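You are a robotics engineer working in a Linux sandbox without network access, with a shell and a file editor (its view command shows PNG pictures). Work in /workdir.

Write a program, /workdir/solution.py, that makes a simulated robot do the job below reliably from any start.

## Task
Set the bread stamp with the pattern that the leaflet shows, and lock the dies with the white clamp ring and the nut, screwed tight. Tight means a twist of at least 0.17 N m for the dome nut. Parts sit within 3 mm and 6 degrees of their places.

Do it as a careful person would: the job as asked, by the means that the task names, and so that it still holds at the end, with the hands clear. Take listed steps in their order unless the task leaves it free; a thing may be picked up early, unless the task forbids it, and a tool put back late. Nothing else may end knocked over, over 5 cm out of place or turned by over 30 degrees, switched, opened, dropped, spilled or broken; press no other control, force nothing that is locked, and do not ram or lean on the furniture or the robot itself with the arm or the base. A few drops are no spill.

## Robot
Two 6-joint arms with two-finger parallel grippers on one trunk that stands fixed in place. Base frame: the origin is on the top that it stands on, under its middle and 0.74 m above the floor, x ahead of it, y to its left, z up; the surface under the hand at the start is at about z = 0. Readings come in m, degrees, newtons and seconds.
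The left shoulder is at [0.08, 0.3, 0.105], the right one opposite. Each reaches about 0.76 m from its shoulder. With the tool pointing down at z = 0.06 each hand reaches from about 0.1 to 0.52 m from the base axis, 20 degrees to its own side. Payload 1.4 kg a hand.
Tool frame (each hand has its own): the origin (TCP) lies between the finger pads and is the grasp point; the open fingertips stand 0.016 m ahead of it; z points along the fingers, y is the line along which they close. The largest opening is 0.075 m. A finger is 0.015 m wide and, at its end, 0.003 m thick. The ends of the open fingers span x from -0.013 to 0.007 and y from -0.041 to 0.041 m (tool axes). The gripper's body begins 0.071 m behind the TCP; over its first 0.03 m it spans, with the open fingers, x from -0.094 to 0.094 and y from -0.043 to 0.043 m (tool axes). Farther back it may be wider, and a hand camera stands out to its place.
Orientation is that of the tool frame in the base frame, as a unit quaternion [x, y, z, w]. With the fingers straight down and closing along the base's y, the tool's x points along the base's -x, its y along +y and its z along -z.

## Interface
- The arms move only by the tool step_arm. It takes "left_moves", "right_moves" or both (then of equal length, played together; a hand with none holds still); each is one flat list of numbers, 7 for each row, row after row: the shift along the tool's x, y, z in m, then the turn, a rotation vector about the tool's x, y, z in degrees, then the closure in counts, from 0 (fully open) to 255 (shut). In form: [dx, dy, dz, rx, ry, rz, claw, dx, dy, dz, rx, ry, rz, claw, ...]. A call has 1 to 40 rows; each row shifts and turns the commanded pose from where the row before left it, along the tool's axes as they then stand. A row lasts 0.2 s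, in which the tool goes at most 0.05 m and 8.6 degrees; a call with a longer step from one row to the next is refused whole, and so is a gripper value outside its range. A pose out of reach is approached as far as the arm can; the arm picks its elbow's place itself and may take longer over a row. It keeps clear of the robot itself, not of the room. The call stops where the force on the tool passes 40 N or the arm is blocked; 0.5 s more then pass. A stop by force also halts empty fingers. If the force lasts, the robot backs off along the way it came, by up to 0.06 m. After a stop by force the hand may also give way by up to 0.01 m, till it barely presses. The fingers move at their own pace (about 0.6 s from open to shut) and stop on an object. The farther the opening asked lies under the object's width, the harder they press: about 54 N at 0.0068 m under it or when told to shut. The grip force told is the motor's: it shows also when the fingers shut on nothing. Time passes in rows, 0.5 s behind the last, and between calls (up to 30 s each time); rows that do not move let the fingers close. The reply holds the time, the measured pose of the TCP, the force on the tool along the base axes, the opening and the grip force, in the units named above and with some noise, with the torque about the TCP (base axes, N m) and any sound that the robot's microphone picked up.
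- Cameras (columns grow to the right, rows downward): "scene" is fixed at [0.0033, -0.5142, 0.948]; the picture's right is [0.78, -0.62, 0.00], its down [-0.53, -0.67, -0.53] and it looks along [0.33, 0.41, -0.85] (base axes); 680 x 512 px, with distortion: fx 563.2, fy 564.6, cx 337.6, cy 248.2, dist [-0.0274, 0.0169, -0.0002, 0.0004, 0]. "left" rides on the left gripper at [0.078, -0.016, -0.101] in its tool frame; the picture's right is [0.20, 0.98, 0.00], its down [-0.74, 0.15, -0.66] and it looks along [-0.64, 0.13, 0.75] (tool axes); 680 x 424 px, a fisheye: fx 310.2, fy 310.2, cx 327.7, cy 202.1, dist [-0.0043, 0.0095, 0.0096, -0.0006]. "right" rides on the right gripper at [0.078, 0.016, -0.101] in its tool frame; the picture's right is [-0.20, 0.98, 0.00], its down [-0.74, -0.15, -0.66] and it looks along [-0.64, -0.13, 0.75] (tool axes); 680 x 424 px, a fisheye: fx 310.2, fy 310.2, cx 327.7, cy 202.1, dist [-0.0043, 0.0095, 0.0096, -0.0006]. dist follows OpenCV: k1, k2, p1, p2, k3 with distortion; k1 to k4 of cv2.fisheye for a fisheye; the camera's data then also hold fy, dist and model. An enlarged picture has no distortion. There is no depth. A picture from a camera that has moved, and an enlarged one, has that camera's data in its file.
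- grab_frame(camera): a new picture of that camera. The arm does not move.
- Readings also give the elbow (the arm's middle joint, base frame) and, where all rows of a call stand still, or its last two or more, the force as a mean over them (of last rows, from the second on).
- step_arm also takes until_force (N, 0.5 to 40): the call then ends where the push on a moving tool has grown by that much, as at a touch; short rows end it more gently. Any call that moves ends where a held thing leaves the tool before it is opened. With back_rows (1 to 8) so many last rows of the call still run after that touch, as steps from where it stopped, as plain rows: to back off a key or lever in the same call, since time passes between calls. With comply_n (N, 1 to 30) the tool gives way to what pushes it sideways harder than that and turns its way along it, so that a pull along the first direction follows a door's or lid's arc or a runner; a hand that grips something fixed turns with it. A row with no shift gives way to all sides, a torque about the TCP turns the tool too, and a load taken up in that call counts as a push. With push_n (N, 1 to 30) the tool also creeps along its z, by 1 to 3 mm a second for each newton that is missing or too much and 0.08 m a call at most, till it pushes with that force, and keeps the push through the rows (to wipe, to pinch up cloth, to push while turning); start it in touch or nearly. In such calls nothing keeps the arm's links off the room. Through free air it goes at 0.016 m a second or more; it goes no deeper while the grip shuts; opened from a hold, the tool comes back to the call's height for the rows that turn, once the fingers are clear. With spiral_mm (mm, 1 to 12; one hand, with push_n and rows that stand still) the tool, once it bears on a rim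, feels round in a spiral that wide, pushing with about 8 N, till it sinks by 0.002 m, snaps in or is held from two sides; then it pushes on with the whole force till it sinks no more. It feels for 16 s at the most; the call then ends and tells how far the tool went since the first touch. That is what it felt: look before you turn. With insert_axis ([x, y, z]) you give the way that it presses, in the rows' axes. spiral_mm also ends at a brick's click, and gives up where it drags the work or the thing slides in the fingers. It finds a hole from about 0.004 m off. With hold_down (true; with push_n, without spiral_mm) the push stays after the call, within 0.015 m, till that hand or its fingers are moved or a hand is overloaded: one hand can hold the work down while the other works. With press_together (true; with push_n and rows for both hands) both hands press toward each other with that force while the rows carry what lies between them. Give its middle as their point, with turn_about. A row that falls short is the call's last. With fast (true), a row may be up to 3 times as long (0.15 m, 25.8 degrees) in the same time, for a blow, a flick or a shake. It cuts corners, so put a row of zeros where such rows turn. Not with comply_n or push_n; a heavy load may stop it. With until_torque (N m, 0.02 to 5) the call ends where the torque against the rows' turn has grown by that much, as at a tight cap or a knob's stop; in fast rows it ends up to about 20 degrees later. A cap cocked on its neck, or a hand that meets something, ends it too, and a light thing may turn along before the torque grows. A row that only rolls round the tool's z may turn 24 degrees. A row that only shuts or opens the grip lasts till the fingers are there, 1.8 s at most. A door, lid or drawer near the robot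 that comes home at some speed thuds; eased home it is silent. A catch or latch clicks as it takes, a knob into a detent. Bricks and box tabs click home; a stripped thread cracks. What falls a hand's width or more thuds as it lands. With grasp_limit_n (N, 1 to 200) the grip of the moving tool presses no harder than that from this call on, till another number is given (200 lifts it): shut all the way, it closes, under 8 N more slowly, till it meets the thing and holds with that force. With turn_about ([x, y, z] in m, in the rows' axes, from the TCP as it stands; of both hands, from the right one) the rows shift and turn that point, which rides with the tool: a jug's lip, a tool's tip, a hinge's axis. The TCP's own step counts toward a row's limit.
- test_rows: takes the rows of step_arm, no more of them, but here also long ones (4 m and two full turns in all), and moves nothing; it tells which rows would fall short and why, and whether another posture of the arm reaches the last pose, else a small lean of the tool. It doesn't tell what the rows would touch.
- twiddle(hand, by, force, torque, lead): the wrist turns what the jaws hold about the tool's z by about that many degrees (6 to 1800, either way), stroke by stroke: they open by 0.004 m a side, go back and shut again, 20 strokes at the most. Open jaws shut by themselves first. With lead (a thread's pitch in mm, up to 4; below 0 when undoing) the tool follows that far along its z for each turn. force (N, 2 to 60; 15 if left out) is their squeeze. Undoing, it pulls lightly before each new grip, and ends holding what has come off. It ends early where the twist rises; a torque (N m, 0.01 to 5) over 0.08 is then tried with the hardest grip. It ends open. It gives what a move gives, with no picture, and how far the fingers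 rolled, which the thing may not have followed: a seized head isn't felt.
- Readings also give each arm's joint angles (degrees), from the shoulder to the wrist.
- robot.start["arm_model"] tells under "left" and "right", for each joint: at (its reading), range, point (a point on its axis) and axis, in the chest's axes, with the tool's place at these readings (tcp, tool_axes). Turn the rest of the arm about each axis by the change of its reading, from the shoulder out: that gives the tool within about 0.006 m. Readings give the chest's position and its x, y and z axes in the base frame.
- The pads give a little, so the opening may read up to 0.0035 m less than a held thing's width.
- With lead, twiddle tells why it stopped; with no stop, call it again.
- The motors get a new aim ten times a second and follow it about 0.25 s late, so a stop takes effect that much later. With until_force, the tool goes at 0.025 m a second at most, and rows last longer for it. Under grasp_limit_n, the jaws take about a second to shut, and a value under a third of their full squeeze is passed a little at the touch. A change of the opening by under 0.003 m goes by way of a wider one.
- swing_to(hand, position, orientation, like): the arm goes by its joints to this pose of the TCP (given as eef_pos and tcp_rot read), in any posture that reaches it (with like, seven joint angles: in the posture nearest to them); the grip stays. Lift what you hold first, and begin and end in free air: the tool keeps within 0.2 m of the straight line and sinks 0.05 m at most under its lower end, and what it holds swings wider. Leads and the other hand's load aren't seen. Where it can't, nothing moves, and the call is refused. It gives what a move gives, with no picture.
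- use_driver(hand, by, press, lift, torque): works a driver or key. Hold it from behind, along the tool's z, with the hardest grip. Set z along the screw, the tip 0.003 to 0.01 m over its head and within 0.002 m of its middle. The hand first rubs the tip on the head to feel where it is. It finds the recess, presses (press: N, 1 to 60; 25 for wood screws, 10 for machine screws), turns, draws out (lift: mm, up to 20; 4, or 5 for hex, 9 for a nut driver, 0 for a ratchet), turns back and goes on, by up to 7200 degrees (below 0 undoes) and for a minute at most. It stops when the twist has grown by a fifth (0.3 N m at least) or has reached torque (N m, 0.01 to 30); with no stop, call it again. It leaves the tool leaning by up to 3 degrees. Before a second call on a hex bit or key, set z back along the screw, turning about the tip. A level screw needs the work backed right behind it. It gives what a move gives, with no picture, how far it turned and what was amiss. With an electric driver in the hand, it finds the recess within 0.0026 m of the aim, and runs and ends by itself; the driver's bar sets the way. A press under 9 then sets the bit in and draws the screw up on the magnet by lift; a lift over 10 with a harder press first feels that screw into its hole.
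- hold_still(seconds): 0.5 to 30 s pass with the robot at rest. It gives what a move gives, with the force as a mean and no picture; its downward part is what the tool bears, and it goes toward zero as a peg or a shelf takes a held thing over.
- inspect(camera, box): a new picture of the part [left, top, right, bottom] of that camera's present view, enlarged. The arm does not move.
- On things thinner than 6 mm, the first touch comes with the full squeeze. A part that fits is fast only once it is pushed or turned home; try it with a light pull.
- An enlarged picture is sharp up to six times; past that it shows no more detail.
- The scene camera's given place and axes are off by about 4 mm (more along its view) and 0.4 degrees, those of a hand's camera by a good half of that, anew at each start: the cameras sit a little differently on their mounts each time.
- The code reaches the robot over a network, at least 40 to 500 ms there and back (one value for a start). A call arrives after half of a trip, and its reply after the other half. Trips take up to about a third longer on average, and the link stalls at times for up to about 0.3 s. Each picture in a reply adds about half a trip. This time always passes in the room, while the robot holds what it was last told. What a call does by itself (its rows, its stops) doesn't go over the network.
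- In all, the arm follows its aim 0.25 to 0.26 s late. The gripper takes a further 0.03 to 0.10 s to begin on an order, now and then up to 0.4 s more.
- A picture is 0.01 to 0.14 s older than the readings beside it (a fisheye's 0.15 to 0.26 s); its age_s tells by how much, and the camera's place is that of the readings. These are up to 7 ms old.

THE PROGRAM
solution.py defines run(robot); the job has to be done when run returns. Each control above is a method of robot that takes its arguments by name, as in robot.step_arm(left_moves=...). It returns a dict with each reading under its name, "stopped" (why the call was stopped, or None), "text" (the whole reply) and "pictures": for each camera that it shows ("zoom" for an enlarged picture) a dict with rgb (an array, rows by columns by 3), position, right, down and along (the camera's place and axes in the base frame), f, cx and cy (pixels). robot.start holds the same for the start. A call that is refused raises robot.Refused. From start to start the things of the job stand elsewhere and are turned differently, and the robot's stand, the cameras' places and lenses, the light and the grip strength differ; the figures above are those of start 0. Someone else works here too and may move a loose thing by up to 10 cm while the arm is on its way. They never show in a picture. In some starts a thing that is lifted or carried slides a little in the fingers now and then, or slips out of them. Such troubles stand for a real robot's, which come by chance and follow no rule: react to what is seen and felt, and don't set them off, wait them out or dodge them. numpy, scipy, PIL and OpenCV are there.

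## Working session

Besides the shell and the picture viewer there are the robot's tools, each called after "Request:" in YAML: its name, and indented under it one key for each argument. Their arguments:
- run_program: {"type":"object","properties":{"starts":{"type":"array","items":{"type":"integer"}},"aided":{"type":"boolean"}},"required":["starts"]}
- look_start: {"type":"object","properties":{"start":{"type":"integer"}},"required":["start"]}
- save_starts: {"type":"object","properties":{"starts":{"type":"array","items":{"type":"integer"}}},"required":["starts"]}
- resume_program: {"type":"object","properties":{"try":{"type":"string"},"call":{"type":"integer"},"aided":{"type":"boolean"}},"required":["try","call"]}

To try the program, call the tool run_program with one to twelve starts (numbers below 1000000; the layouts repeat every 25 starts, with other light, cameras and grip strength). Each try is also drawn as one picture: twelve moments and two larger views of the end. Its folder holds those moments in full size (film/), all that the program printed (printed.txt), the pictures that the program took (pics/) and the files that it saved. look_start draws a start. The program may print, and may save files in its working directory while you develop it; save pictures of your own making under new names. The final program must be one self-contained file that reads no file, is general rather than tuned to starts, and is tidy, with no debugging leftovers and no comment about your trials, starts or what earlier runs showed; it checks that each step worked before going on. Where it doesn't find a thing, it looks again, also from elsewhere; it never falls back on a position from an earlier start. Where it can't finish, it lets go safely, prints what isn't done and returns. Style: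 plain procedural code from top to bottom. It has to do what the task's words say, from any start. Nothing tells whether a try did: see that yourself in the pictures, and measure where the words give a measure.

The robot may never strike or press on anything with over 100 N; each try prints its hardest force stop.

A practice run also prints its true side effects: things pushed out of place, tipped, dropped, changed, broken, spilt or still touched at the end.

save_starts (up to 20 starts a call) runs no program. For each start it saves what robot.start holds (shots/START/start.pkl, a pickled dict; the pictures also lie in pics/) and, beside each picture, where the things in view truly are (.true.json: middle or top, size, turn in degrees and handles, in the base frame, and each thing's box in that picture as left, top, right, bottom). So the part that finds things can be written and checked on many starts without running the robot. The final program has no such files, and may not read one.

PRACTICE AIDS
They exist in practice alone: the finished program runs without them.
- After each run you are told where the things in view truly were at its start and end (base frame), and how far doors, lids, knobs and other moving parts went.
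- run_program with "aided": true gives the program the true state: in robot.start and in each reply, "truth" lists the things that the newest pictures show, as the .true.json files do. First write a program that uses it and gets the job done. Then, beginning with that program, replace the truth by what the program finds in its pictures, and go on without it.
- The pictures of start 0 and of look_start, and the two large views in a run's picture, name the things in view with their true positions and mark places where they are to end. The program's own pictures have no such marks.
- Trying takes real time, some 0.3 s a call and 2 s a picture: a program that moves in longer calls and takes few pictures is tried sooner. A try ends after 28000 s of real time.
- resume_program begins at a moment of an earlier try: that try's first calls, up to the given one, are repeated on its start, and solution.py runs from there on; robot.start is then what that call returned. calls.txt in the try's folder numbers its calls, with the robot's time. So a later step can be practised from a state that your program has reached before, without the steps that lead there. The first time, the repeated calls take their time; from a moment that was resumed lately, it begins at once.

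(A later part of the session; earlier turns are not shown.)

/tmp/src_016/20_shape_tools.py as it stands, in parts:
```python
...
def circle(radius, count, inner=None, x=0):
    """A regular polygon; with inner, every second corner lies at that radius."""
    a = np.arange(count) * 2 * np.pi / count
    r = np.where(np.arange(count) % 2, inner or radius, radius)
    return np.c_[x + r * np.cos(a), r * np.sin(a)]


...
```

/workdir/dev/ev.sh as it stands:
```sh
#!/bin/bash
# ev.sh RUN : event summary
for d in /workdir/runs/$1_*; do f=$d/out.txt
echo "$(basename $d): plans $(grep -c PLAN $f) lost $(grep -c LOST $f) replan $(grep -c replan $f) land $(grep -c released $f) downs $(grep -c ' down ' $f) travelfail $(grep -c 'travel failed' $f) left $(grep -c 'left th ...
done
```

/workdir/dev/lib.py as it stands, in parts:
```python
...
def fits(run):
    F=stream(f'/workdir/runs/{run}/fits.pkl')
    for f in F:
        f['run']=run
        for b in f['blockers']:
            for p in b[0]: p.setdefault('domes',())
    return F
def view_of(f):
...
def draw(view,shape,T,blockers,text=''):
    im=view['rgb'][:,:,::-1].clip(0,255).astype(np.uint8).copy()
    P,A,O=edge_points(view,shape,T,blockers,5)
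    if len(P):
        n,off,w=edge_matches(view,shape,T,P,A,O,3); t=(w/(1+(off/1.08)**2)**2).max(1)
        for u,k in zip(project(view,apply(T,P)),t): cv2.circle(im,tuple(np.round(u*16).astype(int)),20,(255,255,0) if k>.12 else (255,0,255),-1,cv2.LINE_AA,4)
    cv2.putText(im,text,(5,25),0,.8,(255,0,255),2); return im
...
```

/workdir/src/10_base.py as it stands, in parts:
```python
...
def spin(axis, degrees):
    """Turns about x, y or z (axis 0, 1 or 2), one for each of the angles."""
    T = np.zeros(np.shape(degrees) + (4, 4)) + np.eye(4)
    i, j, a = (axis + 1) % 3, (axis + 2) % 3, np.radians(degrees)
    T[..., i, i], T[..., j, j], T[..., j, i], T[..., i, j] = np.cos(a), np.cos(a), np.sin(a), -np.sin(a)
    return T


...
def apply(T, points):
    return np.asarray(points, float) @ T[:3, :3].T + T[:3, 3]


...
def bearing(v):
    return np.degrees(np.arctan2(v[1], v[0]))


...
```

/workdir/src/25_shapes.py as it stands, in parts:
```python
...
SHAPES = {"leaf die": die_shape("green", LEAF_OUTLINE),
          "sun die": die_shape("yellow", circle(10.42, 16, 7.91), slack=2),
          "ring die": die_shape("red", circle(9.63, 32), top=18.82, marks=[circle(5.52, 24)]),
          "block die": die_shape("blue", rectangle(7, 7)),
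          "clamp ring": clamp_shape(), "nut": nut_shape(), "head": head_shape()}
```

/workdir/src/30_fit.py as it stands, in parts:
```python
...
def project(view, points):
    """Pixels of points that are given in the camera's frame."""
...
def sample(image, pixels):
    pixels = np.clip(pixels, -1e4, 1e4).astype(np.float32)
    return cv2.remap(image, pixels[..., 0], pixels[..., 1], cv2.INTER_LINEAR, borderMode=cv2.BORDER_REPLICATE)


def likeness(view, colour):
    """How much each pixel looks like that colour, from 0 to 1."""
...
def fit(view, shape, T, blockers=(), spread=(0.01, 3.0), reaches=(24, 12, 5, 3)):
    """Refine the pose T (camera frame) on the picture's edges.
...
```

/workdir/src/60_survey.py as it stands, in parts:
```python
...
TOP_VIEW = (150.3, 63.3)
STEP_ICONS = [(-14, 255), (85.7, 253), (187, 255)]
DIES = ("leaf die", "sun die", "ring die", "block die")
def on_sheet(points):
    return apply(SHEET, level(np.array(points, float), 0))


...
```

```bash
cd /workdir; bash dev/ev.sh 021; for s in 234 226; do echo == $s; grep -v 'fit#.* \(head\|fingers\)' runs/021_start$s/out.txt | cut -c1-200; done
```

```text
021_start223: plans 8 lost 0 replan 0 land 0 downs 13 travelfail 0 left 0 short 0 refused 0 strokes 14 twist 23 24 25 33 30 31 40 38  646s] END None
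021_start224: plans 12 lost 1 replan 3 land 1 downs 8 travelfail 0 left 0 short 0 refused 0 strokes 14 twist 24 25 23 25 29 33 38 41  605s] END None
021_start225: plans 16 lost 5 replan 3 land 2 downs 7 travelfail 0 left 0 short 0 refused 0 strokes 0 twist  412s] END not set: ring die, clamp ring, nut
021_start226: plans 0 lost 0 replan 0 land 0 downs 0 travelfail 0 left 0 short 0 refused 0 strokes 0 twist  110s] END nothing is set: the leaflet could not be read
021_start230: plans 13 lost 1 replan 3 land 2 downs 9 travelfail 0 left 0 short 0 refused 0 strokes 20 twist 14 18 12 18 22 24 33 30 35 43  923s] END None
021_start232: plans 15 lost 6 replan 1 land 1 downs 8 travelfail 0 left 0 short 0 refused 0 strokes 0 twist  487s] END not set: nut
021_start233: plans 10 lost 1 replan 1 land 1 downs 9 travelfail 0 left 0 short 0 refused 0 strokes 22 twist 13 12 20 20 23 20 24 21 20 14 30 25 32 31 34 40 43  975s] END None
021_start234: plans 0 lost 0 replan 0 land 0 downs 0 travelfail 0 left 0 short 0 refused 0 strokes 0 twist  98s] END nothing is set: the leaflet could not be read
021_start240: plans 12 lost 1 replan 0 land 3 downs 9 travelfail 0 left 0 short 0 refused 0 strokes 16 twist 9 8 19 20 23 23 24 25 30 31 35 37  838s] END None
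021_start241: plans 9 lost 0 replan 0 land 1 downs 9 travelfail 0 left 0 short 0 refused 0 strokes 21 twist 15 20 23 20 19 22 24 24 30 32 37 48  772s] END None
021_start243: plans 9 lost 0 replan 0 land 1 downs 10 travelfail 0 left 0 short 0 refused 0 strokes 18 twist 19 16 18 22 27 26 23 34 36 38  690s] END None
021_start246: plans 13 lost 3 replan 2 land 2 downs 8 travelfail 0 left 0 short 0 refused 0 strokes 14 twist 12 18 19 26 19 21 18 13 12 25 28 36 34 43  802s] END None
== 234
[1 0s]  fit#1 leaflet 0.74 [692.  121.7   3.3] [  0.2  -1.2 -49.4]
[2 0s]  fit#2 page 0.95 [668.1 116.9  18.7] [ -0.3   0.7 -48. ]
[2 0s] printed [None, None, 'ring die', 'leaf die', None, None, 'leaf die', 'sun die', 'ring die']
[7 6s]  fit#3 leaflet 0.74 [692.4 121.8   3.4] [  0.3  -1.3 -49.4]
[8 6s]  fit#4 page 0.89 [681.6 119.8  10. ] [  0.1  -0.6 -48.8]
[8 6s] printed [None, None, 'ring die', 'leaf die', None, None, 'leaf die', 'sun die', 'ring die']
[20 23s] error left [  3.7   0.    0.1  -1.   -0.9  -6.2 -19.2 -23.8  -1.2] [-15.5  -3.7  -2.8]
[32 42s] error right [  5.5   0.3   0.1   2.9  -1.8  -5.2  49.7 -40.4   1.1] [35.5 -7.8  1.5]
[37 50s]  fit#14 page 0.41 [660.8 143.8   2.7] [ -1.4  -2.1 -47.1]
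[42 59s]  fit#15 page 0.39 [661.  148.5  -2.7] [ -0.3  -2.5 -49.4]
[45 67s]   MOVE left 13 None dq [ 0.  -1.   0.5  3.1 -0.5  1.4] q [-21.5  20.8 109.1 -23.5   4.9 -57.5] F [-0.5 -0.8  0.9] []
[47 68s]  fit#16 page 0.44 [738.7  65.    4.4] [ -1.1  -0.2 -47.3]
[52 76s]  fit#17 page 0.46 [617.9 192.7 -10.5] [ -0.3  -4.7 -47.7]
[55 84s]   MOVE left 12 None dq [-0.1  1.9 -3.7  1.7  0.7 -0.1] q [-33.2  42.7  27.2  70.7 -14.8   0.2] F [-0.3  0.2  1.4] []
[57 85s]  fit#18 page 0.39 [734.6  69.2   4.8] [ -2.7  -0.2 -47.4]
[62 94s]  fit#19 page 0.41 [725.9  70.7  -3.9] [ -2.4  -1.8 -47.2]
[64 98s] END nothing is set: the leaflet could not be read
== 226
[1 0s]  fit#1 leaflet 0.66 [ 349.  -441.5   -6.2] [   0.3    0.3 -136.8]
[2 0s]  fit#2 page 0.61 [ 344.5 -447.9   -6.9] [   0.2   -0.1 -137.1]
[2 0s] printed [None, None, None, None, None, None, None, None, None]
[7 7s]  fit#3 leaflet 0.56 [ 566.6 -242.1    2.8] [  -1.1   -1.2 -139.4]
[8 7s]  fit#4 page 0.6 [ 557.3 -239.5    6.2] [  -1.8   -1.2 -140.3]
[8 7s] printed ['leaf die', 'sun die', 'ring die', 'leaf die', 'sun die', 'ring die', None, 'sun die', None]
[32 36s] error left [  0.6   0.3  -0.   -0.8   1.5  -3.1 -21.9  -0.5   1.2] [-18.3  -3.3  -1. ]
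[44 52s] error right [  0.6  -0.1  -0.   -1.5   2.4  -0.1 -24.2  -3.    0.1] [-17.3  -5.1  -0.6]
[49 62s]  fit#16 page 0.71 [ 566.2 -240.7    2.8] [  -3.6   -2.3 -137.9]
[49 62s] printed ['leaf die', 'sun die', 'ring die', 'leaf die', 'sun die', 'ring die', 'leaf die', 'sun die', None]
[54 70s]  fit#17 page 0.8 [ 562.5 -236.4    0.2] [  -2.1   -1.6 -137.8]
[54 70s] printed ['leaf die', 'sun die', 'ring die', 'leaf die', 'sun die', 'ring die', 'leaf die', 'sun die', None]
[59 78s]  fit#18 page 0.77 [ 634.7 -157.9    2.1] [  -2.3   -1.4 -136.3]
[59 78s] printed ['leaf die', 'sun die', None, 'sun die', None, None, None, 'leaf die', 'sun die']
[64 88s]  fit#19 page 0.58 [715.4 -94.3   3.8] [  -0.6   -1.8 -137.4]
[64 88s] printed [None, None, None, None, 'sun die', 'ring die', None, None, None]
[67 96s]   MOVE left 14 None dq [-0.1 -0.2 -0.1  3.2 -1.8  2. ] q [-16.3  39.   76.4  -0.6  50.3 -71. ] F [-4.7  0.6 -0.8] []
[69 97s]  fit#20 page 0.63 [705.8 -95.4   0.8] [  -2.2   -0.1 -136.6]
[69 97s] printed [None, None, None, 'leaf die', 'sun die', 'ring die', None, None, 'leaf die']
[74 106s]  fit#21 page 0.68 [ 639.5 -167.3    6.1] [  -0.4   -1.  -136. ]
[74 106s] printed ['leaf die', 'sun die', None, 'sun die', None, None, None, 'leaf die', 'sun die']
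[76 110s] END nothing is set: the leaflet could not be read
```

```bash
cd /workdir/dev && cat m.py && grep 'head' ../runs/021_start234/out.txt | cut -c1-150; python m.py 440 4 021_start234:3 021_start234:4 021_start234:14 021_start234:15 021_start226:1 021_start226:3 021_start226:4 021_start226:16 021_start226:17 021_start226:18 021_start226:19 021_start226:21
```

```text
import sys,cv2,numpy as np
# usage: m.py size cols run:n run:n ...
size,cols=int(sys.argv[1]),int(sys.argv[2]); I=[]; run=None
for a in sys.argv[3:]:
    if ':' in a: run,a=a.split(':')
    f=f'/workdir/runs/{run}/f{int(a):03d}.jpg' if a.isdigit() else f'/workdir/runs/{run}/{a}'
    im=cv2.imread(f); k=size/max(im.shape[:2]); im=cv2.resize(im,None,fx=k,fy=k,interpolation=cv2.INTER_AREA); I.append(im)
h=max(i.shape[0] for i in I); I=[np.pad(i,((0,h-i.shape[0]),(0,size-i.shape[1]),(0,0))) for i in I]
while len(I)%cols: I.append(I[0]*0)
cv2.imwrite('/workdir/dev/a.jpg',np.vstack([np.hstack(I[i:i+cols]) for i in range(0,len(I),cols)]))
[10 6s]  fit#5 find head 0.92 [475.3 -55.1  76.8] [ 0.3 -0.3 30. ]
[14 12s]  fit#7 head 0.71 [-9.4 -3.5 -0.6 -8.6] 1.15
[17 19s]  fit#8 head 0.91 [-6.2  1.   4.2 -8.9] 2.14
[20 23s]  fit#9 head 0.85 [ 1.5  2.3  0.9 -7.9] 0.62
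[26 32s]  fit#11 head 0.78 [ -6.4   6.9   6.7 -10.9] 2.74
[29 38s]  fit#12 head 0.92 [-1.  -8.8  0.3 -5.1] 5.94
[32 42s]  fit#13 head 0.91 [ 0.5  2.8 -0.2 -4.7] 1.76
```

View /workdir/dev/a.jpg

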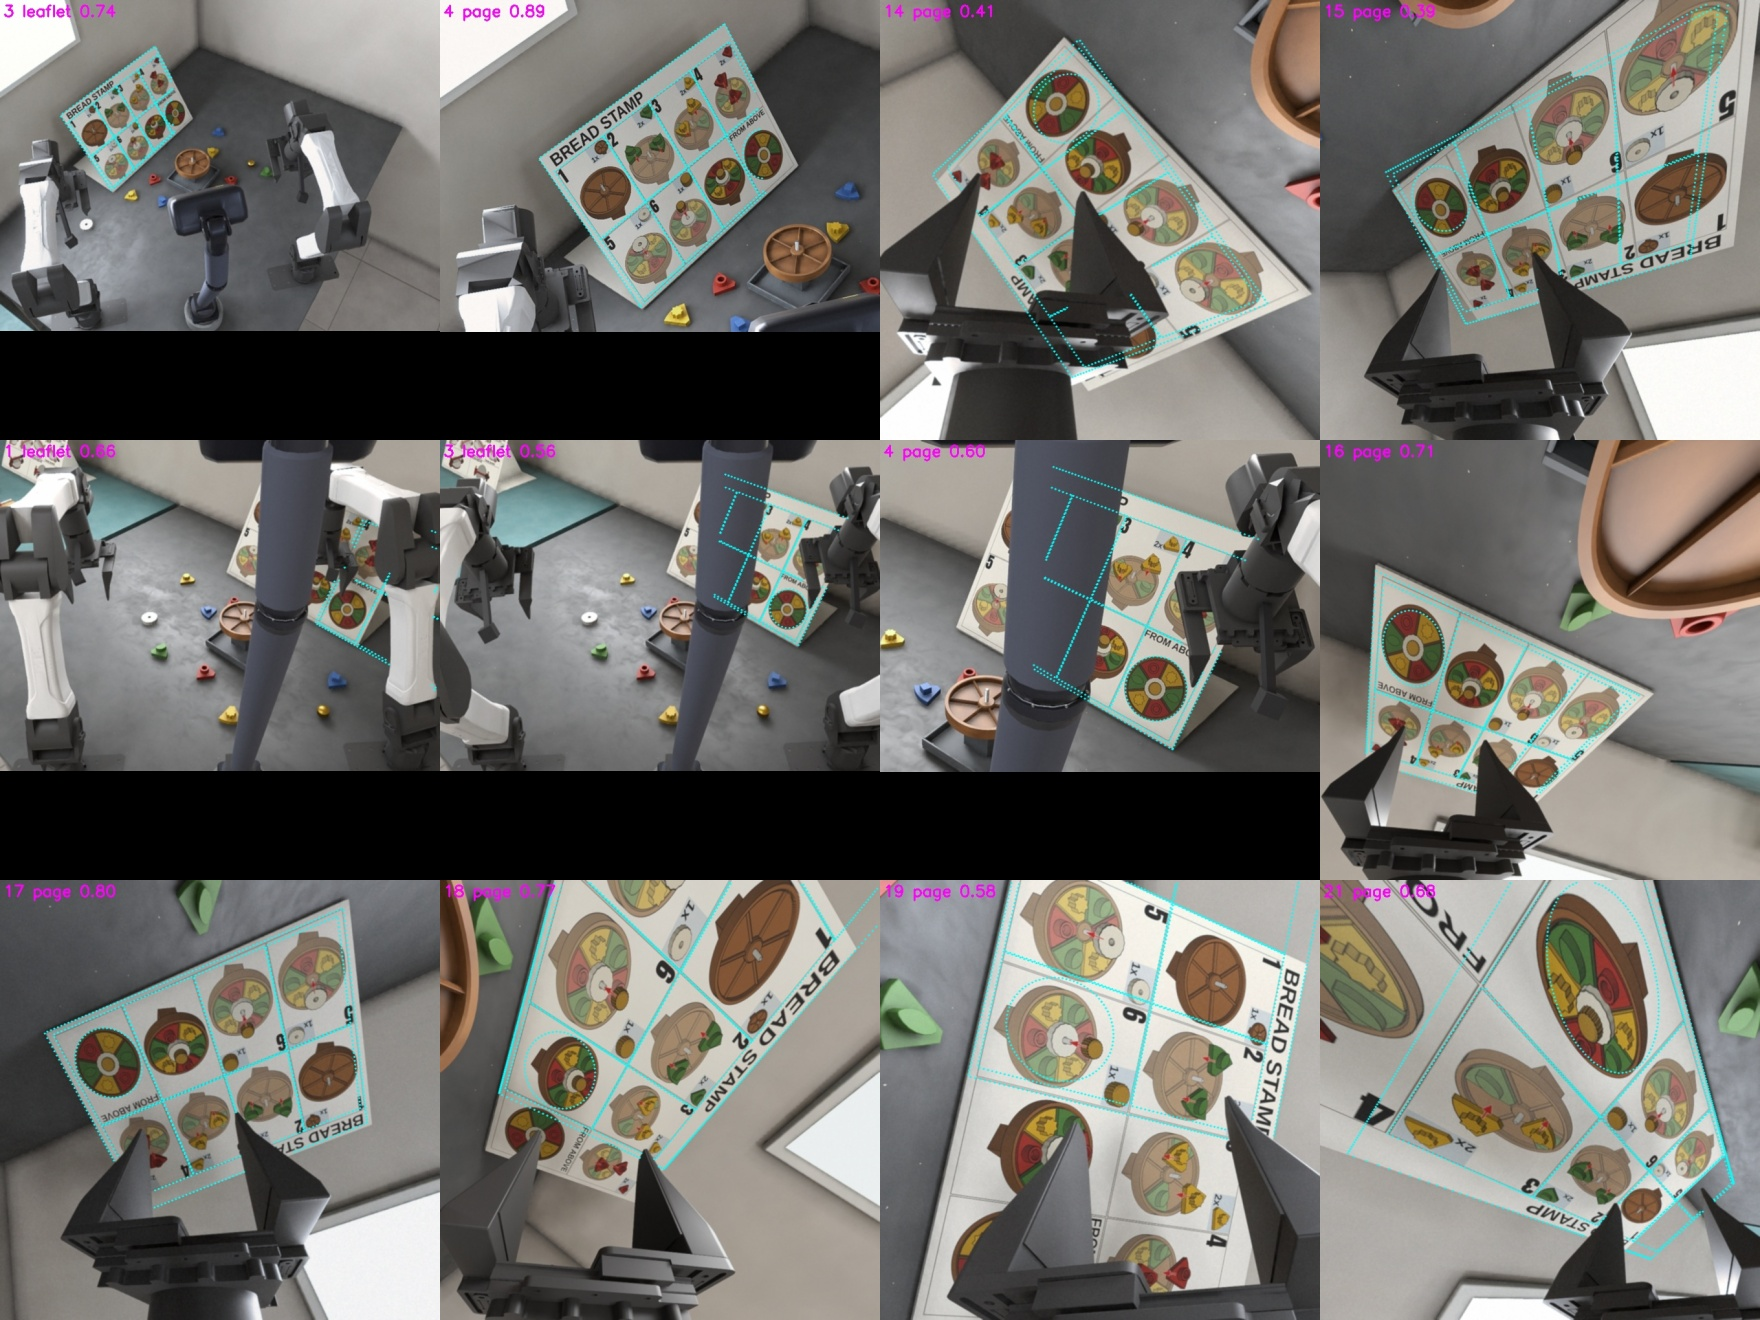

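```bash
cd /workdir/dev && cat ../src/30_fit.py; sed -n 1,70p ../src/25_shapes.py
```

```text
# ---------------------------------------------------------------- fitting a shape to a picture

HUES = {"red": (-15, 13), "brown": (17, 33), "yellow": (36, 66), "brass": (33, 62), "green": (78, 140),
        "blue": (195, 240)}


def make_view(picture, grey):
    """A picture with its colour cast taken out, and the camera's pose as reported."""
    raw = cv2.GaussianBlur(picture["rgb"].astype(np.float32), (0, 0), 0.7)
    burnt = ramp(raw.min(2, keepdims=True), 200, 250)
    rgb = (raw / (grey + burnt * (1 - grey))).astype(np.float32)
    axes = np.array([picture["right"], picture["down"], picture["along"]]).T
    return dict(picture, rgb=rgb, hsv=cv2.cvtColor(cv2.GaussianBlur(rgb, (0, 0), 0.7) / 255, cv2.COLOR_RGB2HSV),
                pose=pose(Rotation.from_matrix(axes).as_matrix(), picture["position"]))


def project(view, points):
    """Pixels of points that are given in the camera's frame."""
    x, y, z = np.moveaxis(np.asarray(points, float), -1, 0)
    k = view.get("dist", (0, 0, 0, 0))
    if view.get("model") == "fisheye":
        r = np.hypot(x, y) + 1e-12
        a = np.minimum(np.arctan2(r, z), 1.5)
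        scale = a * (1 + k[0] * a ** 2 + k[1] * a ** 4 + k[2] * a ** 6 + k[3] * a ** 8) / r
    else:
        z = np.maximum(z, 1e-3)
        r2 = np.minimum((x * x + y * y) / (z * z), 3)
        scale = (1 + k[0] * r2 + k[1] * r2 * r2) / z
    return np.stack([view["cx"] + view["f"] * x * scale, view["cy"] + view.get("fy", view["f"]) * y * scale], -1)


def in_picture(view, pixels, border=3):
    return ((pixels >= border) & (pixels < np.array(view["rgb"].shape[1::-1]) - border - 1)).all(-1)


def sample(image, pixels):
    pixels = np.clip(pixels, -1e4, 1e4).astype(np.float32)
    return cv2.remap(image, pixels[..., 0], pixels[..., 1], cv2.INTER_LINEAR, borderMode=cv2.BORDER_REPLICATE)


def likeness(view, colour):
    """How much each pixel looks like that colour, from 0 to 1."""
    if colour not in view:
        hue, saturation, value = np.moveaxis(view["hsv"], -1, 0)
        if colour in HUES:
            low, high = HUES[colour]
            like = ramp(abs(wrap(hue - (low + high) / 2)) - (high - low) / 2, 3, -1)
            like = like * ramp(saturation, 0.12, 0.24) * ramp(value, 0.04, 0.1)
        else:
            like = ramp(saturation, 0.36, 0.22)
            if colour == "white":
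                like = like * ramp(value, 0.2, 0.95)
        view[colour] = like.astype(np.float32)
    return view[colour]


def hidden(points, shape, T, grow=0.0):
    """Which points (camera frame) lie behind the shape that stands at T."""
    back = inv(T)
    local = apply(back, points)
    rays, lengths = unit(back[:3, 3] - local), norm(points, axis=1, keepdims=True)
    result = np.zeros(len(points), bool)
    for body in (body for part in shape for body in part["solids"]):
        normals, offsets = body["planes"][:, :3], body["planes"][:, 3] - grow
        slope = rays @ normals.T + 1e-12
        cut = -(local @ normals.T + offsets) / slope
        result |= np.where(slope > 0, cut, lengths).min(1) > np.where(slope < 0, cut, 0).max(1).clip(0.2 * MM)
    for dome in (inv(dome) for part in shape for dome in part["domes"]):
        starts, ways = apply(dome, local), unit(rays @ dome[:3, :3].T)
        result |= norm(starts - (starts * ways).sum(1, keepdims=True).clip(None, 0) * ways, axis=1) < 0.98
    return result


def dome_outline(dome, eye):
    return apply(dome @ turn_onto(UP, unit(apply(inv(dome), eye))), level(circle(1 / MM, 32), 0))


def silhouette(view, shape, T, scale=1.0):
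    mask = np.zeros([int(n * scale) for n in view["rgb"].shape[:2]], np.uint8)
    bodies = [[body["low"], body["high"]] for part in shape for body in part["solids"]]
    for ends in bodies + [[dome_outline(dome, inv(T)[:3, 3])] * 2 for part in shape for dome in part["domes"]]:
        pixels = (project(view, apply(T, ends)) + 0.5) * scale - 0.5
        low, high = np.round(np.clip(pixels, -4000, 4000) * 8).astype(np.int32)
        for face in [low, high, *np.stack([low, high, np.roll(high, 1, 0), np.roll(low, 1, 0)], 1)]:
            cv2.fillPoly(mask, [face], 1, shift=3)
    return mask


def edge_points(view, shape, T, blockers, spacing):
    """Points on the visible edges (shape frame), the edges' directions, and which piece each belongs to."""
    eye = inv(T)[:3, 3]
    segments, owner = [], []
    for index, part in enumerate(shape):
        found = [part["edges"], *(loop(dome_outline(dome, eye)) for dome in part["domes"])]
        for body in part["solids"]:
            low, high = body["low"], body["high"]
            facing = (np.cross(np.roll(low, -1, 0) - low, high - low) * (eye - low)).sum(1) > 0
            found.append(np.stack([low, high], 1)[facing != np.roll(facing, 1)])
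        segments.append(np.concatenate(found))
        owner.append(np.full(len(segments[-1]), index))
    segments, owner = np.concatenate(segments), np.concatenate(owner)
    ends = project(view, apply(T, segments))
    run = np.r_[0, np.cumsum(norm(ends[:, 1] - ends[:, 0], axis=1).clip(1e-3, 2000))]
    index, share = np.divmod(np.interp(np.arange(spacing / 2, run[-1], spacing), run, np.arange(len(run))), 1)
    index = index.astype(int)
    along = segments[index, 1] - segments[index, 0]
    points = segments[index, 0] + along * share[:, None]
    seen = apply(T, points)
    keep = in_picture(view, project(view, seen)) & ~hidden(seen, shape, T)
    if "open" in view and len(seen):
        keep &= sample(view["open"], project(view, seen)[None])[0] > 0.5
    for other, place, grow in blockers:
        keep &= ~hidden(seen, other, place, grow)
    return points[keep], unit(along[keep]), owner[index][keep]


def edge_matches(view, shape, T, points, along, owner, reach):
    """Across each edge point: the normal, and the offsets and weights of the picture's four likeliest edges."""
    pixels = project(view, apply(T, points))
    tangent = unit(project(view, apply(T, points + along * 1e-4)) - pixels)
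    normal = np.c_[tangent[:, 1], -tangent[:, 0]]
    steps = np.arange(-reach - 4, reach + 5.0)
    line = pixels[:, None] + normal[:, None] * steps[:, None]
    profile = sum(sample(view["rgb"], line + k * tangent[:, None]) for k in (-1.5, 0, 1.5)) / 3
    change = norm(profile[:, 2:] - profile[:, :-2], axis=2) / (profile[:, 1:-1].mean(2) + 60)
    before, middle, after = change[:, 2:-4], change[:, 3:-3], change[:, 4:-2]
    weight = np.sqrt(ramp(middle, 0.025, 0.2)) * (middle >= before) * (middle > after)
    for index, part in enumerate(shape):
        mine = owner == index
        if part["colour"] in HUES and mine.any():
            like = sample(likeness(view, part["colour"]), line[mine])
            maybe = np.maximum(like, ramp(profile[mine].max(2), 215, 250)).clip(0.3 if part["domes"] else 0.1)
            covered = sample(silhouette(view, [part], T), line[mine][:, [reach + 1, reach + 7]]) > 0
            for side, cut in enumerate((slice(1, -7), slice(7, -1))):
                weight[mine] *= np.where(covered[:, side, None], maybe[:, cut], 1 - 0.6 * like[:, cut])
    weight *= in_picture(view, line[:, 4:-4])
    offset = steps[4:-4] + 0.5 * (before - after) / np.minimum(before - 2 * middle + after, -1e-6)
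    best = np.argsort(-weight, axis=1)[:, :4]
    return normal, np.take_along_axis(offset, best, 1), np.take_along_axis(weight, best, 1)


def fit(view, shape, T, blockers=(), spread=(0.01, 3.0), reaches=(24, 12, 5, 3)):
    """Refine the pose T (camera frame) on the picture's edges.

    spread tells how far T may be off (m, degrees). Returns the pose and the share of its edges that were found.
    """
    first, random, share = T, np.random.default_rng(0), 0.0
    scale = np.repeat([spread[0], np.radians(spread[1])], 3)
    for reach in reaches:
        points, along, owner = edge_points(view, shape, T, blockers, 9 if reach > 6 else 4)
        if len(points) < 20:
            return T, 0.0
        normal, offset, weight = edge_matches(view, shape, T, points, along, owner, reach)
        seen = apply(T, points)
        pull = view["f"] / seen[:, 2:] * np.c_[normal, -(normal * seen[:, :2]).sum(1) / seen[:, 2]]
        J = np.c_[pull, np.cross(seen - T[:3, 3], pull)] * scale
        prior = np.r_[first[:3, 3] - T[:3, 3], np.radians(turn_of(first @ inv(T)))] / scale
        x = np.zeros((40 if reach > 6 else 1, 6))
        scatter = np.linalg.cholesky(inv(J.T @ J / len(J) / (0.25 * reach) ** 2 + np.eye(6)))
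        x[1:] = random.normal(size=(len(x) - 1, 6)) @ scatter.T
        for width in np.geomspace(0.3 * reach + 0.6, 0.06 * reach + 0.9, 8):
            miss = offset - (x @ J.T)[:, :, None]
            trust = weight / (1 + (miss / width) ** 2) ** 2
            pick = trust.argmax(2)[:, :, None]
            trust, miss = (np.take_along_axis(a, pick, 2)[:, :, 0] for a in (trust, miss))
            stiff = 8 * width ** 2
            system = (trust[:, None] * J.T) @ J + stiff * np.eye(6)
            x += np.linalg.solve(system, ((trust * miss) @ J + stiff * (prior - x))[:, :, None])[:, :, 0]
        best = np.argmax(trust.sum(1) - 0.5 * ((x - prior) ** 2).sum(1))
        step, share = x[best] * scale, np.mean(ramp(trust[best], 0, 0.25))
        T = pose(turn(*np.degrees(step[3:]))[:3, :3] @ T[:3, :3], T[:3, 3] + step[:3])
    return T, share


def align(view, shape, guesses, blockers, reach):
    """Slide each guessed pose across the picture, by up to reach (m), onto the shape's colour. Best first."""
    scale = 0.25
    free = np.ones_like(silhouette(view, [], None, scale), np.float32)
    for other, place, _ in blockers:
        free[silhouette(view, other, place, scale) > 0] = 0
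    like = cv2.resize(likeness(view, shape[0]["colour"]), free.shape[::-1], interpolation=cv2.INTER_AREA)
    pad = int(np.clip(reach * view["f"] * scale / max(guesses[0][2, 3], 0.05), 2, 120))
    like, free = np.pad(like * free, pad), np.pad(free, pad)
    results = []
    for T in guesses:
        inside = silhouette(view, shape, T, scale).astype(np.float32)
        band = cv2.dilate(inside, np.ones((3, 3)), iterations=2 + int(0.06 * np.sqrt(inside.sum()))) - inside
        means = [(cv2.matchTemplate(like, m, cv2.TM_CCORR) + rest * 0.15 * m.sum())
                 / (cv2.matchTemplate(free, m, cv2.TM_CCORR) + 0.15 * m.sum() + 1)
                 for m, rest in ((inside, 0), (band, 0.5))]
        _, score, _, at = cv2.minMaxLoc(means[0] - means[1])
        moved = T[:3, 3] + np.r_[np.array(at) - pad, 0] * T[2, 3] / (view["f"] * scale)
        results.append((score, pose(T[:3, :3], unit(moved) * norm(T[:3, 3]))))
    return [T for _, T in sorted(results, key=lambda result: -result[0])]


def placed(shape, T):
    """The same shape, given in another frame."""
    back = inv(T)
    return [dict(part, edges=apply(T, part["edges"]), domes=[T @ dome for dome in part["domes"]],
                 solids=[dict(low=apply(T, body["low"]), high=apply(T, body["high"]), planes=body["planes"] @ back)
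                         for body in part["solids"]]) for part in shape]


def die_shape(colour, boss, top=19.54, slack=0.15, marks=()):
    """A wedge with a raised motif. The origin lies under the motif; x points away from the wedge's tip."""
    a = np.radians(np.linspace(-27.77, 27.77, 7))
    wedge = np.r_[[[12.11, -4.65]], 50 * np.c_[np.cos(a), np.sin(a)], [[12.11, 4.65]]] - [MOTIF_RADIUS / MM, 0]
    outlines = [(wedge, 0), (wedge, 8.43), (boss, 8.28), (boss, top), *((mark, top) for mark in marks)]
    return [piece(colour, [prism(wedge, 0, 8.43), prism(boss, 8.43, top, slack)],
                  [loop(level(*outline)) for outline in outlines])]


def sunk(shape):
    """The shape without the edges of its underside, which a pocket hides."""
    return [dict(part, edges=part["edges"][part["edges"][:, 0, 2] > 0]) for part in shape]


def head_shape():
    """The origin lies on the stud's axis, level with the pockets' floor; x points through a pocket."""
    circles = [(56, 72, 8), (56, 72, -8.91), (51.6, 72, 8), (10.29, 24, 8.53)]
    rib = MM * np.array([[[13, 0, 5.36], [46, 0, 5.36]], [[15, 1.56, 3.94], [44, 1.56, 3.94]],
                         [[15, -1.56, 3.94], [44, -1.56, 3.94]]])
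    edges = [loop(level(circle(radius, count), z)) for radius, count, z in circles]
    edges += [apply(spin(2, 30 + 60 * k), rib) for k in range(6)]
    return [piece("brown", [prism(circle(56, 72), -8.91, 0), prism(circle(11.58, 24), 0, 7.3)], edges),
            piece("steel", [prism(circle(2.98, 24), 8.53, 28.63)], [loop(level(circle(2.09, 12), STUD_TOP / MM))])]


def clamp_shape():
    rim = circle(20.18, 32, 19.4)
    return [piece("white", [prism(rim[::2], 0, 8.98, 0.6)],
                  [loop(level(rim, 0)), loop(level(rim, 8.98)), loop(level(circle(4.28, 16), 9.58))])]


def nut_shape():
    knurl, collar = circle(12, 40, 11.27), circle(7.9, 24)
    outlines = [(knurl, 4.5), (knurl, 15.43), (collar, 0.5), (circle(3.15, 24), 0.9)]
    dome = shift(0, 0, 15.43 * MM) @ pose(np.diag([11.05, 11.05, 4.9]) * MM)
    return [piece("brass", [prism(knurl[::2], 4.5, 15.43, 0.7), prism(collar, 0.9, 4.5, 0.5)],
                  [loop(level(*outline)) for outline in outlines], [dome])]


def finger_shape(width):
    """Both fingers, in the tool's frame."""
    sections = [MM * np.array([[front, inner, z], [front, outer, z], [back, outer_back, z], [back, inner, z]])
                for z, front, back, inner, outer, outer_back in FINGER_SECTIONS]
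    shape = []
    for side in (1, -1):
        tip, middle, root = ((section + [0, width / 2, 0]) * [1, side, 1] for section in sections)
        shape.append(piece("grey", [solid(tip, middle), solid(middle, root)], [loop(tip)]))
    return shape


HEAD_HEIGHT = 74.5 * MM
STUD_TOP = 29.53 * MM
MOTIF_RADIUS = 35.4 * MM
FINGER_SECTIONS = [(16, 6, -6.25, 0, 2.83, 2.5), (-10, 5.92, -28.3, 0.67, 7.46, 6), (-50, 9, -64.4, 3.2, 27.6, 20)]
LEAF_OUTLINE = np.sign(circle(1, 16)) * abs(circle(1, 16)) ** [1, 1.44] * [12.1, 7.05]
SHAPES = {"leaf die": die_shape("green", LEAF_OUTLINE),
          "sun die": die_shape("yellow", circle(10.42, 16, 7.91), slack=2),
          "ring die": die_shape("red", circle(9.63, 32), top=18.82, marks=[circle(5.52, 24)]),
          "block die": die_shape("blue", rectangle(7, 7)),
          "clamp ring": clamp_shape(), "nut": nut_shape(), "head": head_shape()}
```

```bash
cd /workdir/dev && grep -n 'EDGE\|closed' ../runs/021_*/out.txt | grep -A1 EDGE | grep -v '^--' | cut -c13-110 | awk '!s[$0]++' | head -40; echo; sed -n '/EDGE nut/,$p' ../runs/021_start232/out.txt | cut -c1-190 | head -24; echo; sed -n '/EDGE ring/,$p' ../runs/021_start225/out.txt | grep -v 'settle\|  off\|fit#.* head' | cut -c1-170 | tail -48
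```

```text
start225/out.txt:159:[239 294s] EDGE ring die 572.24 77.0
start225/out.txt:163:[244 301s] EDGE ring die 572.24 77.0
start225/out.txt:169:[254 311s] closed 16.6 19.0
start225/out.txt:204:[289 350s] EDGE ring die 572.24 77.0
start225/out.txt:210:[301 367s] closed 0.0 19.0
start225/out.txt:213:[309 377s] EDGE ring die 604.06 inf
start225/out.txt:218:[317 388s] EDGE ring die 606.69 inf
start225/out.txt:223:[322 393s] EDGE ring die 606.52 inf
start225/out.txt:228:[327 399s] EDGE ring die 606.53 inf
start225/out.txt:233:[332 404s] EDGE ring die 606.63 inf
start230/out.txt:36:[63 96s] closed 12.8 15.0
start230/out.txt:226:[312 486s] EDGE nut 689.34 77.49
start230/out.txt:230:[317 498s] EDGE nut 705.86 78.15
start230/out.txt:237:[328 511s] closed 20.9 24.0
start232/out.txt:46:[72 76s] EDGE leaf die 709.73 79.24
start232/out.txt:52:[82 94s] closed 12.6 14.0
start232/out.txt:69:[100 112s] EDGE leaf die 709.73 79.1
start232/out.txt:76:[111 126s] closed 12.2 14.0
start232/out.txt:225:[311 385s] EDGE nut 640.66 77.0
start232/out.txt:232:[322 399s] closed 0.0 24.0
start232/out.txt:235:[330 410s] EDGE nut 814.47 inf
start232/out.txt:245:[349 442s] EDGE nut 808.91 inf
start232/out.txt:255:[365 467s] EDGE nut 808.32 inf
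start232/out.txt:259:[369 473s] EDGE nut 810.18 inf
start232/out.txt:263:[373 478s] EDGE nut 811.01 inf
start233/out.txt:32:[55 95s] closed 14.0 21.0
start240/out.txt:91:[119 146s] EDGE sun die 629.81 77.02
start240/out.txt:98:[130 165s] closed 18.2 19.0
start240/out.txt:115:[148 189s] EDGE sun die 629.81 77.02
start240/out.txt:122:[161 211s] closed 18.1 19.0
start240/out.txt:151:[201 263s] EDGE ring die 566.65 77.0
start240/out.txt:157:[211 279s] closed 16.6 19.0
start240/out.txt:177:[232 306s] EDGE ring die 566.65 77.0
start240/out.txt:184:[245 327s] closed 0.0 19.0
start240/out.txt:187:[253 338s] EDGE ring die 594.2 77.02
start240/out.txt:193:[265 362s] closed 16.4 19.0
start246/out.txt:29:[45 49s] EDGE leaf die 621.73 77.0
start246/out.txt:35:[56 72s] EDGE leaf die 621.73 77.0
start246/out.txt:43:[68 93s] closed 13.5 16.0
start246/out.txt:52:[82 112s] EDGE leaf die 621.73 77.0

[311 385s] EDGE nut 640.66 77.0
[311 385s] PLAN nut None left 77.0 lean 50.0 [641.8  31.8   0. ] 0.0 relay
[315 392s]  fit#118 nut 0.88 [ 3.1  0.4  1.1 -0. ] 0.17 1.07
[318 395s]  fit#119 nut 0.76 [-0.3  0.3 -0.4  0.2] 0.01 0.63
[318 395s]   settle [-1.1  0.8 -1.3  0.2]
[319 396s]   settle [-0.4 -0.  -0.1  0.2]
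[321 398s]   at grasp [-0.2 -0.5  0.9  0.2] [0.  0.1 1.7]
[322 399s] closed 0.0 24.0
[325 404s] LOST nut [647.9  28.8   0. ]
[330 410s]  fit#120 scan nut 0.77 [826.7 -37.    3.6] 10.24 1.23 3.43 0.97 150 150
[330 410s] EDGE nut 814.47 inf
[330 410s] PLAN nut None left inf lean 180.0 [832.  -40.3   0. ] 0.0 relay
[330 410s] LOST nut [832.  -40.3   0. ]
[337 426s]  fit#121 scan nut 0.0 [906.7   8.5   2.3] -166.21 90.0 -9.67 0 130 130
[338 426s]  fit#122 scan nut 0.0 [879.7  -7.7 -10.4] -0.0 0.0 -10.44 0 143 143
[342 433s]  fit#123 scan nut 0.82 [823.8 -37.7   1.5] 9.77 0.96 1.37 0.99 118 118
[343 433s]  fit#124 scan nut 0.43 [470.4 159.6   4.2] 98.08 89.11 -7.7 0.95 41 117
[344 433s]  fit#125 scan nut 0.12 [480.3 138.3  17. ] 15.21 41.04 12.43 0.01 118 118
[345 433s]  fit#126 scan nut 0.42 [463.2 155.3  12.8] -152.17 89.9 0.85 0.95 42 119
[349 442s]  fit#127 scan nut 0.8 [827.6 -39.9  -1.2] 152.83 0.61 -1.24 0.98 151 151
[349 442s] EDGE nut 808.91 inf
[349 442s] PLAN nut None left inf lean 180.0 [826.2 -40.7   0. ] 0.0 relay
[349 442s] LOST nut [826.2 -40.7   0. ]
[353 448s]  fit#128 scan nut 0.38 [860.5  -9.4 -17.2] 11.65 2.27 -17.51 0.99 180 180

[243 300s] replan
[244 301s] EDGE ring die 572.24 77.0
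[244 301s] PLAN ring die 2 right 1.28 lean 10.0 [ 407.9 -322.1   -4.6] 1.37 
[248 304s]  fit#92 ring die 0.91 [ 0.   0.8 -0.1  0.2] 1.38 -5.28
[251 307s]  fit#93 ring die 0.79 [-0.4 -0.3  1.3 -0.4] 1.56 -4.06
[253 310s]   at grasp [-0.4 -0.7 -0.1 -0.4] [-4.5  0.   0.1]
[254 311s] closed 16.6 19.0
[256 313s]  fit#94 held ring die 0.77 [-0.2  1.  -0.5] [-2.5 -1.7 -0.2]
[259 317s]  fit#95 held ring die 0.64 [ 0.5 -0.  -0.9] [1.9 0.4 0.1]
[263 320s]  fit#97 held ring die 0.63 [-2.2 -0.6  3.2] [ 0.4 -0.6  0. ]
[269 328s]   down [-2.2  0.2  6. ] [ 0.1 -0.2  0.1] [-5.1 -1.7  8. ] tool [ 1.   1.  -6.2]
[271 330s]  fit#100 held ring die 0.58 [ 1.2 -0.5 -0.4] [ 2.3  4.  -0.1]
[274 333s]  fit#102 held ring die 0.6 [-0.   0.  -0.1] [-0.  -0.1 -0. ]
[279 339s]   down [-1.4  0.8  7.5] [-0.1  0.   0.2] [-5.3 -3.3 10.2] tool [-0.7  1.6 -7.5]
[281 341s]  fit#105 held ring die 0.6 [-0.1 -0.1  0.2] [0.  0.1 0. ]
[285 346s]   down [ 1.6  0.2 -0.1] [-0.3  0.2  0.3] [3.2 2.5 1.3] tool [-1.5 -0.5  0.4]
[289 350s]  fit#109 set ring die 0.65 [-1.5  1.5 -2.1 -0.2] 1.19
[289 350s] EDGE ring die 572.24 77.0
[289 350s] PLAN ring die 5 left 77.0 lean 50.0 [552.    7.8   0. ] 0.0 relay
[295 360s]  fit#110 ring die 0.67 [13.  -4.   0.4 -0.6] 1.55 -0.21
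[298 363s]  fit#111 ring die 0.73 [-0.9 -0.7 -1.4  1.1] 0.98 -1.46
[300 366s]   at grasp [-0.1  0.3  0.3  1.3] [-2.5  0.8  1.1]
[301 367s] closed 0.0 19.0
[304 371s] LOST ring die [569.2   2.3   0. ]
[309 377s]  fit#112 scan ring die 0.91 [617.5 -63.2  -4.8] 11.44 0.9 -5.03 1.0 298 298
[309 377s] EDGE ring die 604.06 inf
[309 377s] PLAN ring die 5 left inf lean 90.0 [615.1 -61.7   0. ] 0.0 relay
[309 377s] LOST ring die [615.1 -61.7   0. ]
[316 388s]  fit#113 scan ring die 0.16 [485.7 -70.4  97. ] -148.99 140.47 75.67 0.14 154 154
[317 388s]  fit#114 scan ring die 0.89 [618.8 -60.2  -3.3] 11.61 1.1 -3.63 1.0 327 327
[317 388s] EDGE ring die 606.69 inf
[317 388s] PLAN ring die 5 left inf lean 90.0 [617.2 -60.1   0. ] 0.0 relay
[317 388s] LOST ring die [617.2 -60.1   0. ]
[321 393s]  fit#115 scan ring die 0.14 [483.2 -67.3  93.5] 61.4 91.86 78.6 0.2 157 157
[322 393s]  fit#116 scan ring die 0.89 [618.3 -60.3  -2.8] 11.52 1.16 -3.13 1.0 326 326
[322 393s] EDGE ring die 606.52 inf
[322 393s] PLAN ring die 5 left inf lean 90.0 [617.1 -60.1   0. ] 0.0 relay
[322 393s] LOST ring die [617.1 -60.1   0. ]
[326 399s]  fit#117 scan ring die 0.15 [482.8 -67.8  92.7] 30.37 90.68 78.01 0.21 156 156
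[327 399s]  fit#118 scan ring die 0.88 [618.3 -60.4  -2.8] 11.52 1.15 -3.06 1.0 326 326
[327 399s] EDGE ring die 606.53 inf
[327 399s] PLAN ring die 5 left inf lean 90.0 [617.1 -60.2   0. ] 0.0 relay
[327 399s] LOST ring die [617.1 -60.2   0. ]
[331 404s]  fit#119 scan ring die 0.14 [485.  -70.1  91.5] 5.25 92.21 76.56 0.22 153 153
[332 404s]  fit#120 scan ring die 0.89 [618.5 -60.5  -2.7] 11.54 1.13 -3.03 1.0 328 328
[332 404s] EDGE ring die 606.63 inf
[332 404s] PLAN ring die 5 left inf lean 90.0 [617.3 -60.4   0. ] 0.0 relay
[334 412s] END not set: ring die, clamp ring, nut
```

```bash
cd /workdir/dev
cat > w4.py <<'E'
from lib import *
F=fits('021_start234'); f=F[4]; v=view_of(f); I=[]
shape=SHAPES['head']
for a in np.arange(0,60,5):
    T,s=fit(v,shape,f['T']@spin(2,a),(),(0.003,1),(5,3)); print(a,round(s,3),round(bearing((v['pose']@T)[:,0])%60,1),end=' | ')
I.append(draw(v,shape,f['T'],(),'chosen')); I.append(v['rgb'][:,:,::-1].clip(0,255).astype(np.uint8))
f=F[3]; v=view_of(f); T=f['T']; print()
for c in np.r_[circle(29, 6) + TOP_VIEW, STEP_ICONS]:
    px=project(v, apply(T, on_sheet(np.r_[circle(2, 6), circle(5, 12)] + c)))[None]
    print(np.median(sample(v['hsv'],px)[0],0)*[1,100,100],np.array([sample(likeness(v, SHAPES[k][0]["colour"]), px).mean() for k in DIES]))
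def rect(v,T,k=1.5):
    g=np.stack(np.meshgrid(np.arange(-230,230,1/k),np.arange(310,-10,-1/k)),-1)
    return sample(v['rgb'],project(v,apply(T,on_sheet(g.reshape(-1,2)))).reshape(g.shape))[:,:,::-1].clip(0,255).astype(np.uint8)
I.append(rect(v,T)); I.append(cv2.imread('leaflet.png'))
cv2.imwrite('a.jpg',np.vstack([np.hstack([cv2.resize(i,(690,500)) for i in I[k:k+2]]) for k in(0,2)]))
E
python w4.py; grep SURVEY ../runs/021_start225/out.txt; tail -5 lib.py
```

```text
0 0.661 29.8 | 5 0.642 34.9 | 10 0.613 39.9 | 15 0.609 45.0 | 20 0.61 50.1 | 25 0.62 55.2 | 30 0.657 0.3 | 35 0.709 5.3 | 40 0.756 10.0 | 45 0.913 14.9 | 50 0.763 19.7 | 55 0.72 24.9 | 
[100.4  45.   25.6] [1. 0. 0. 0.]
[41.6 74.3 43.9] [0. 1. 0. 0.]
[ 3.3 62.2 29.9] [0. 0. 1. 0.]
[100.7  45.   25.4] [1. 0. 0. 0.]
[42.  75.1 42.3] [0. 1. 0. 0.]
[ 3.7 62.7 28.5] [0. 0. 1. 0.]
[101.   43.5  26. ] [1. 0. 0. 0.]
[41.9 72.5 45.9] [0. 1. 0. 0.]
[ 3.4 61.7 31.9] [0. 0. 1. 0.]
[70 65s] SURVEY [ 440.3 -120.2   74.5] -91.12 [ 702.9 -134.4    0. ] 10
def sheet(I,size=400,cols=4):
    I=[cv2.resize(i,None,fx=size/max(i.shape),fy=size/max(i.shape),interpolation=cv2.INTER_AREA) for i in I]
    I=[np.pad(i,((0,size-i.shape[0]),(0,size-i.shape[1]),(0,0))) for i in I]
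    while len(I)%cols: I.append(I[0]*0)
    cv2.imwrite('/workdir/dev/a.jpg',np.vstack([np.hstack(I[i:i+cols]) for i in range(0,len(I),cols)]))
```

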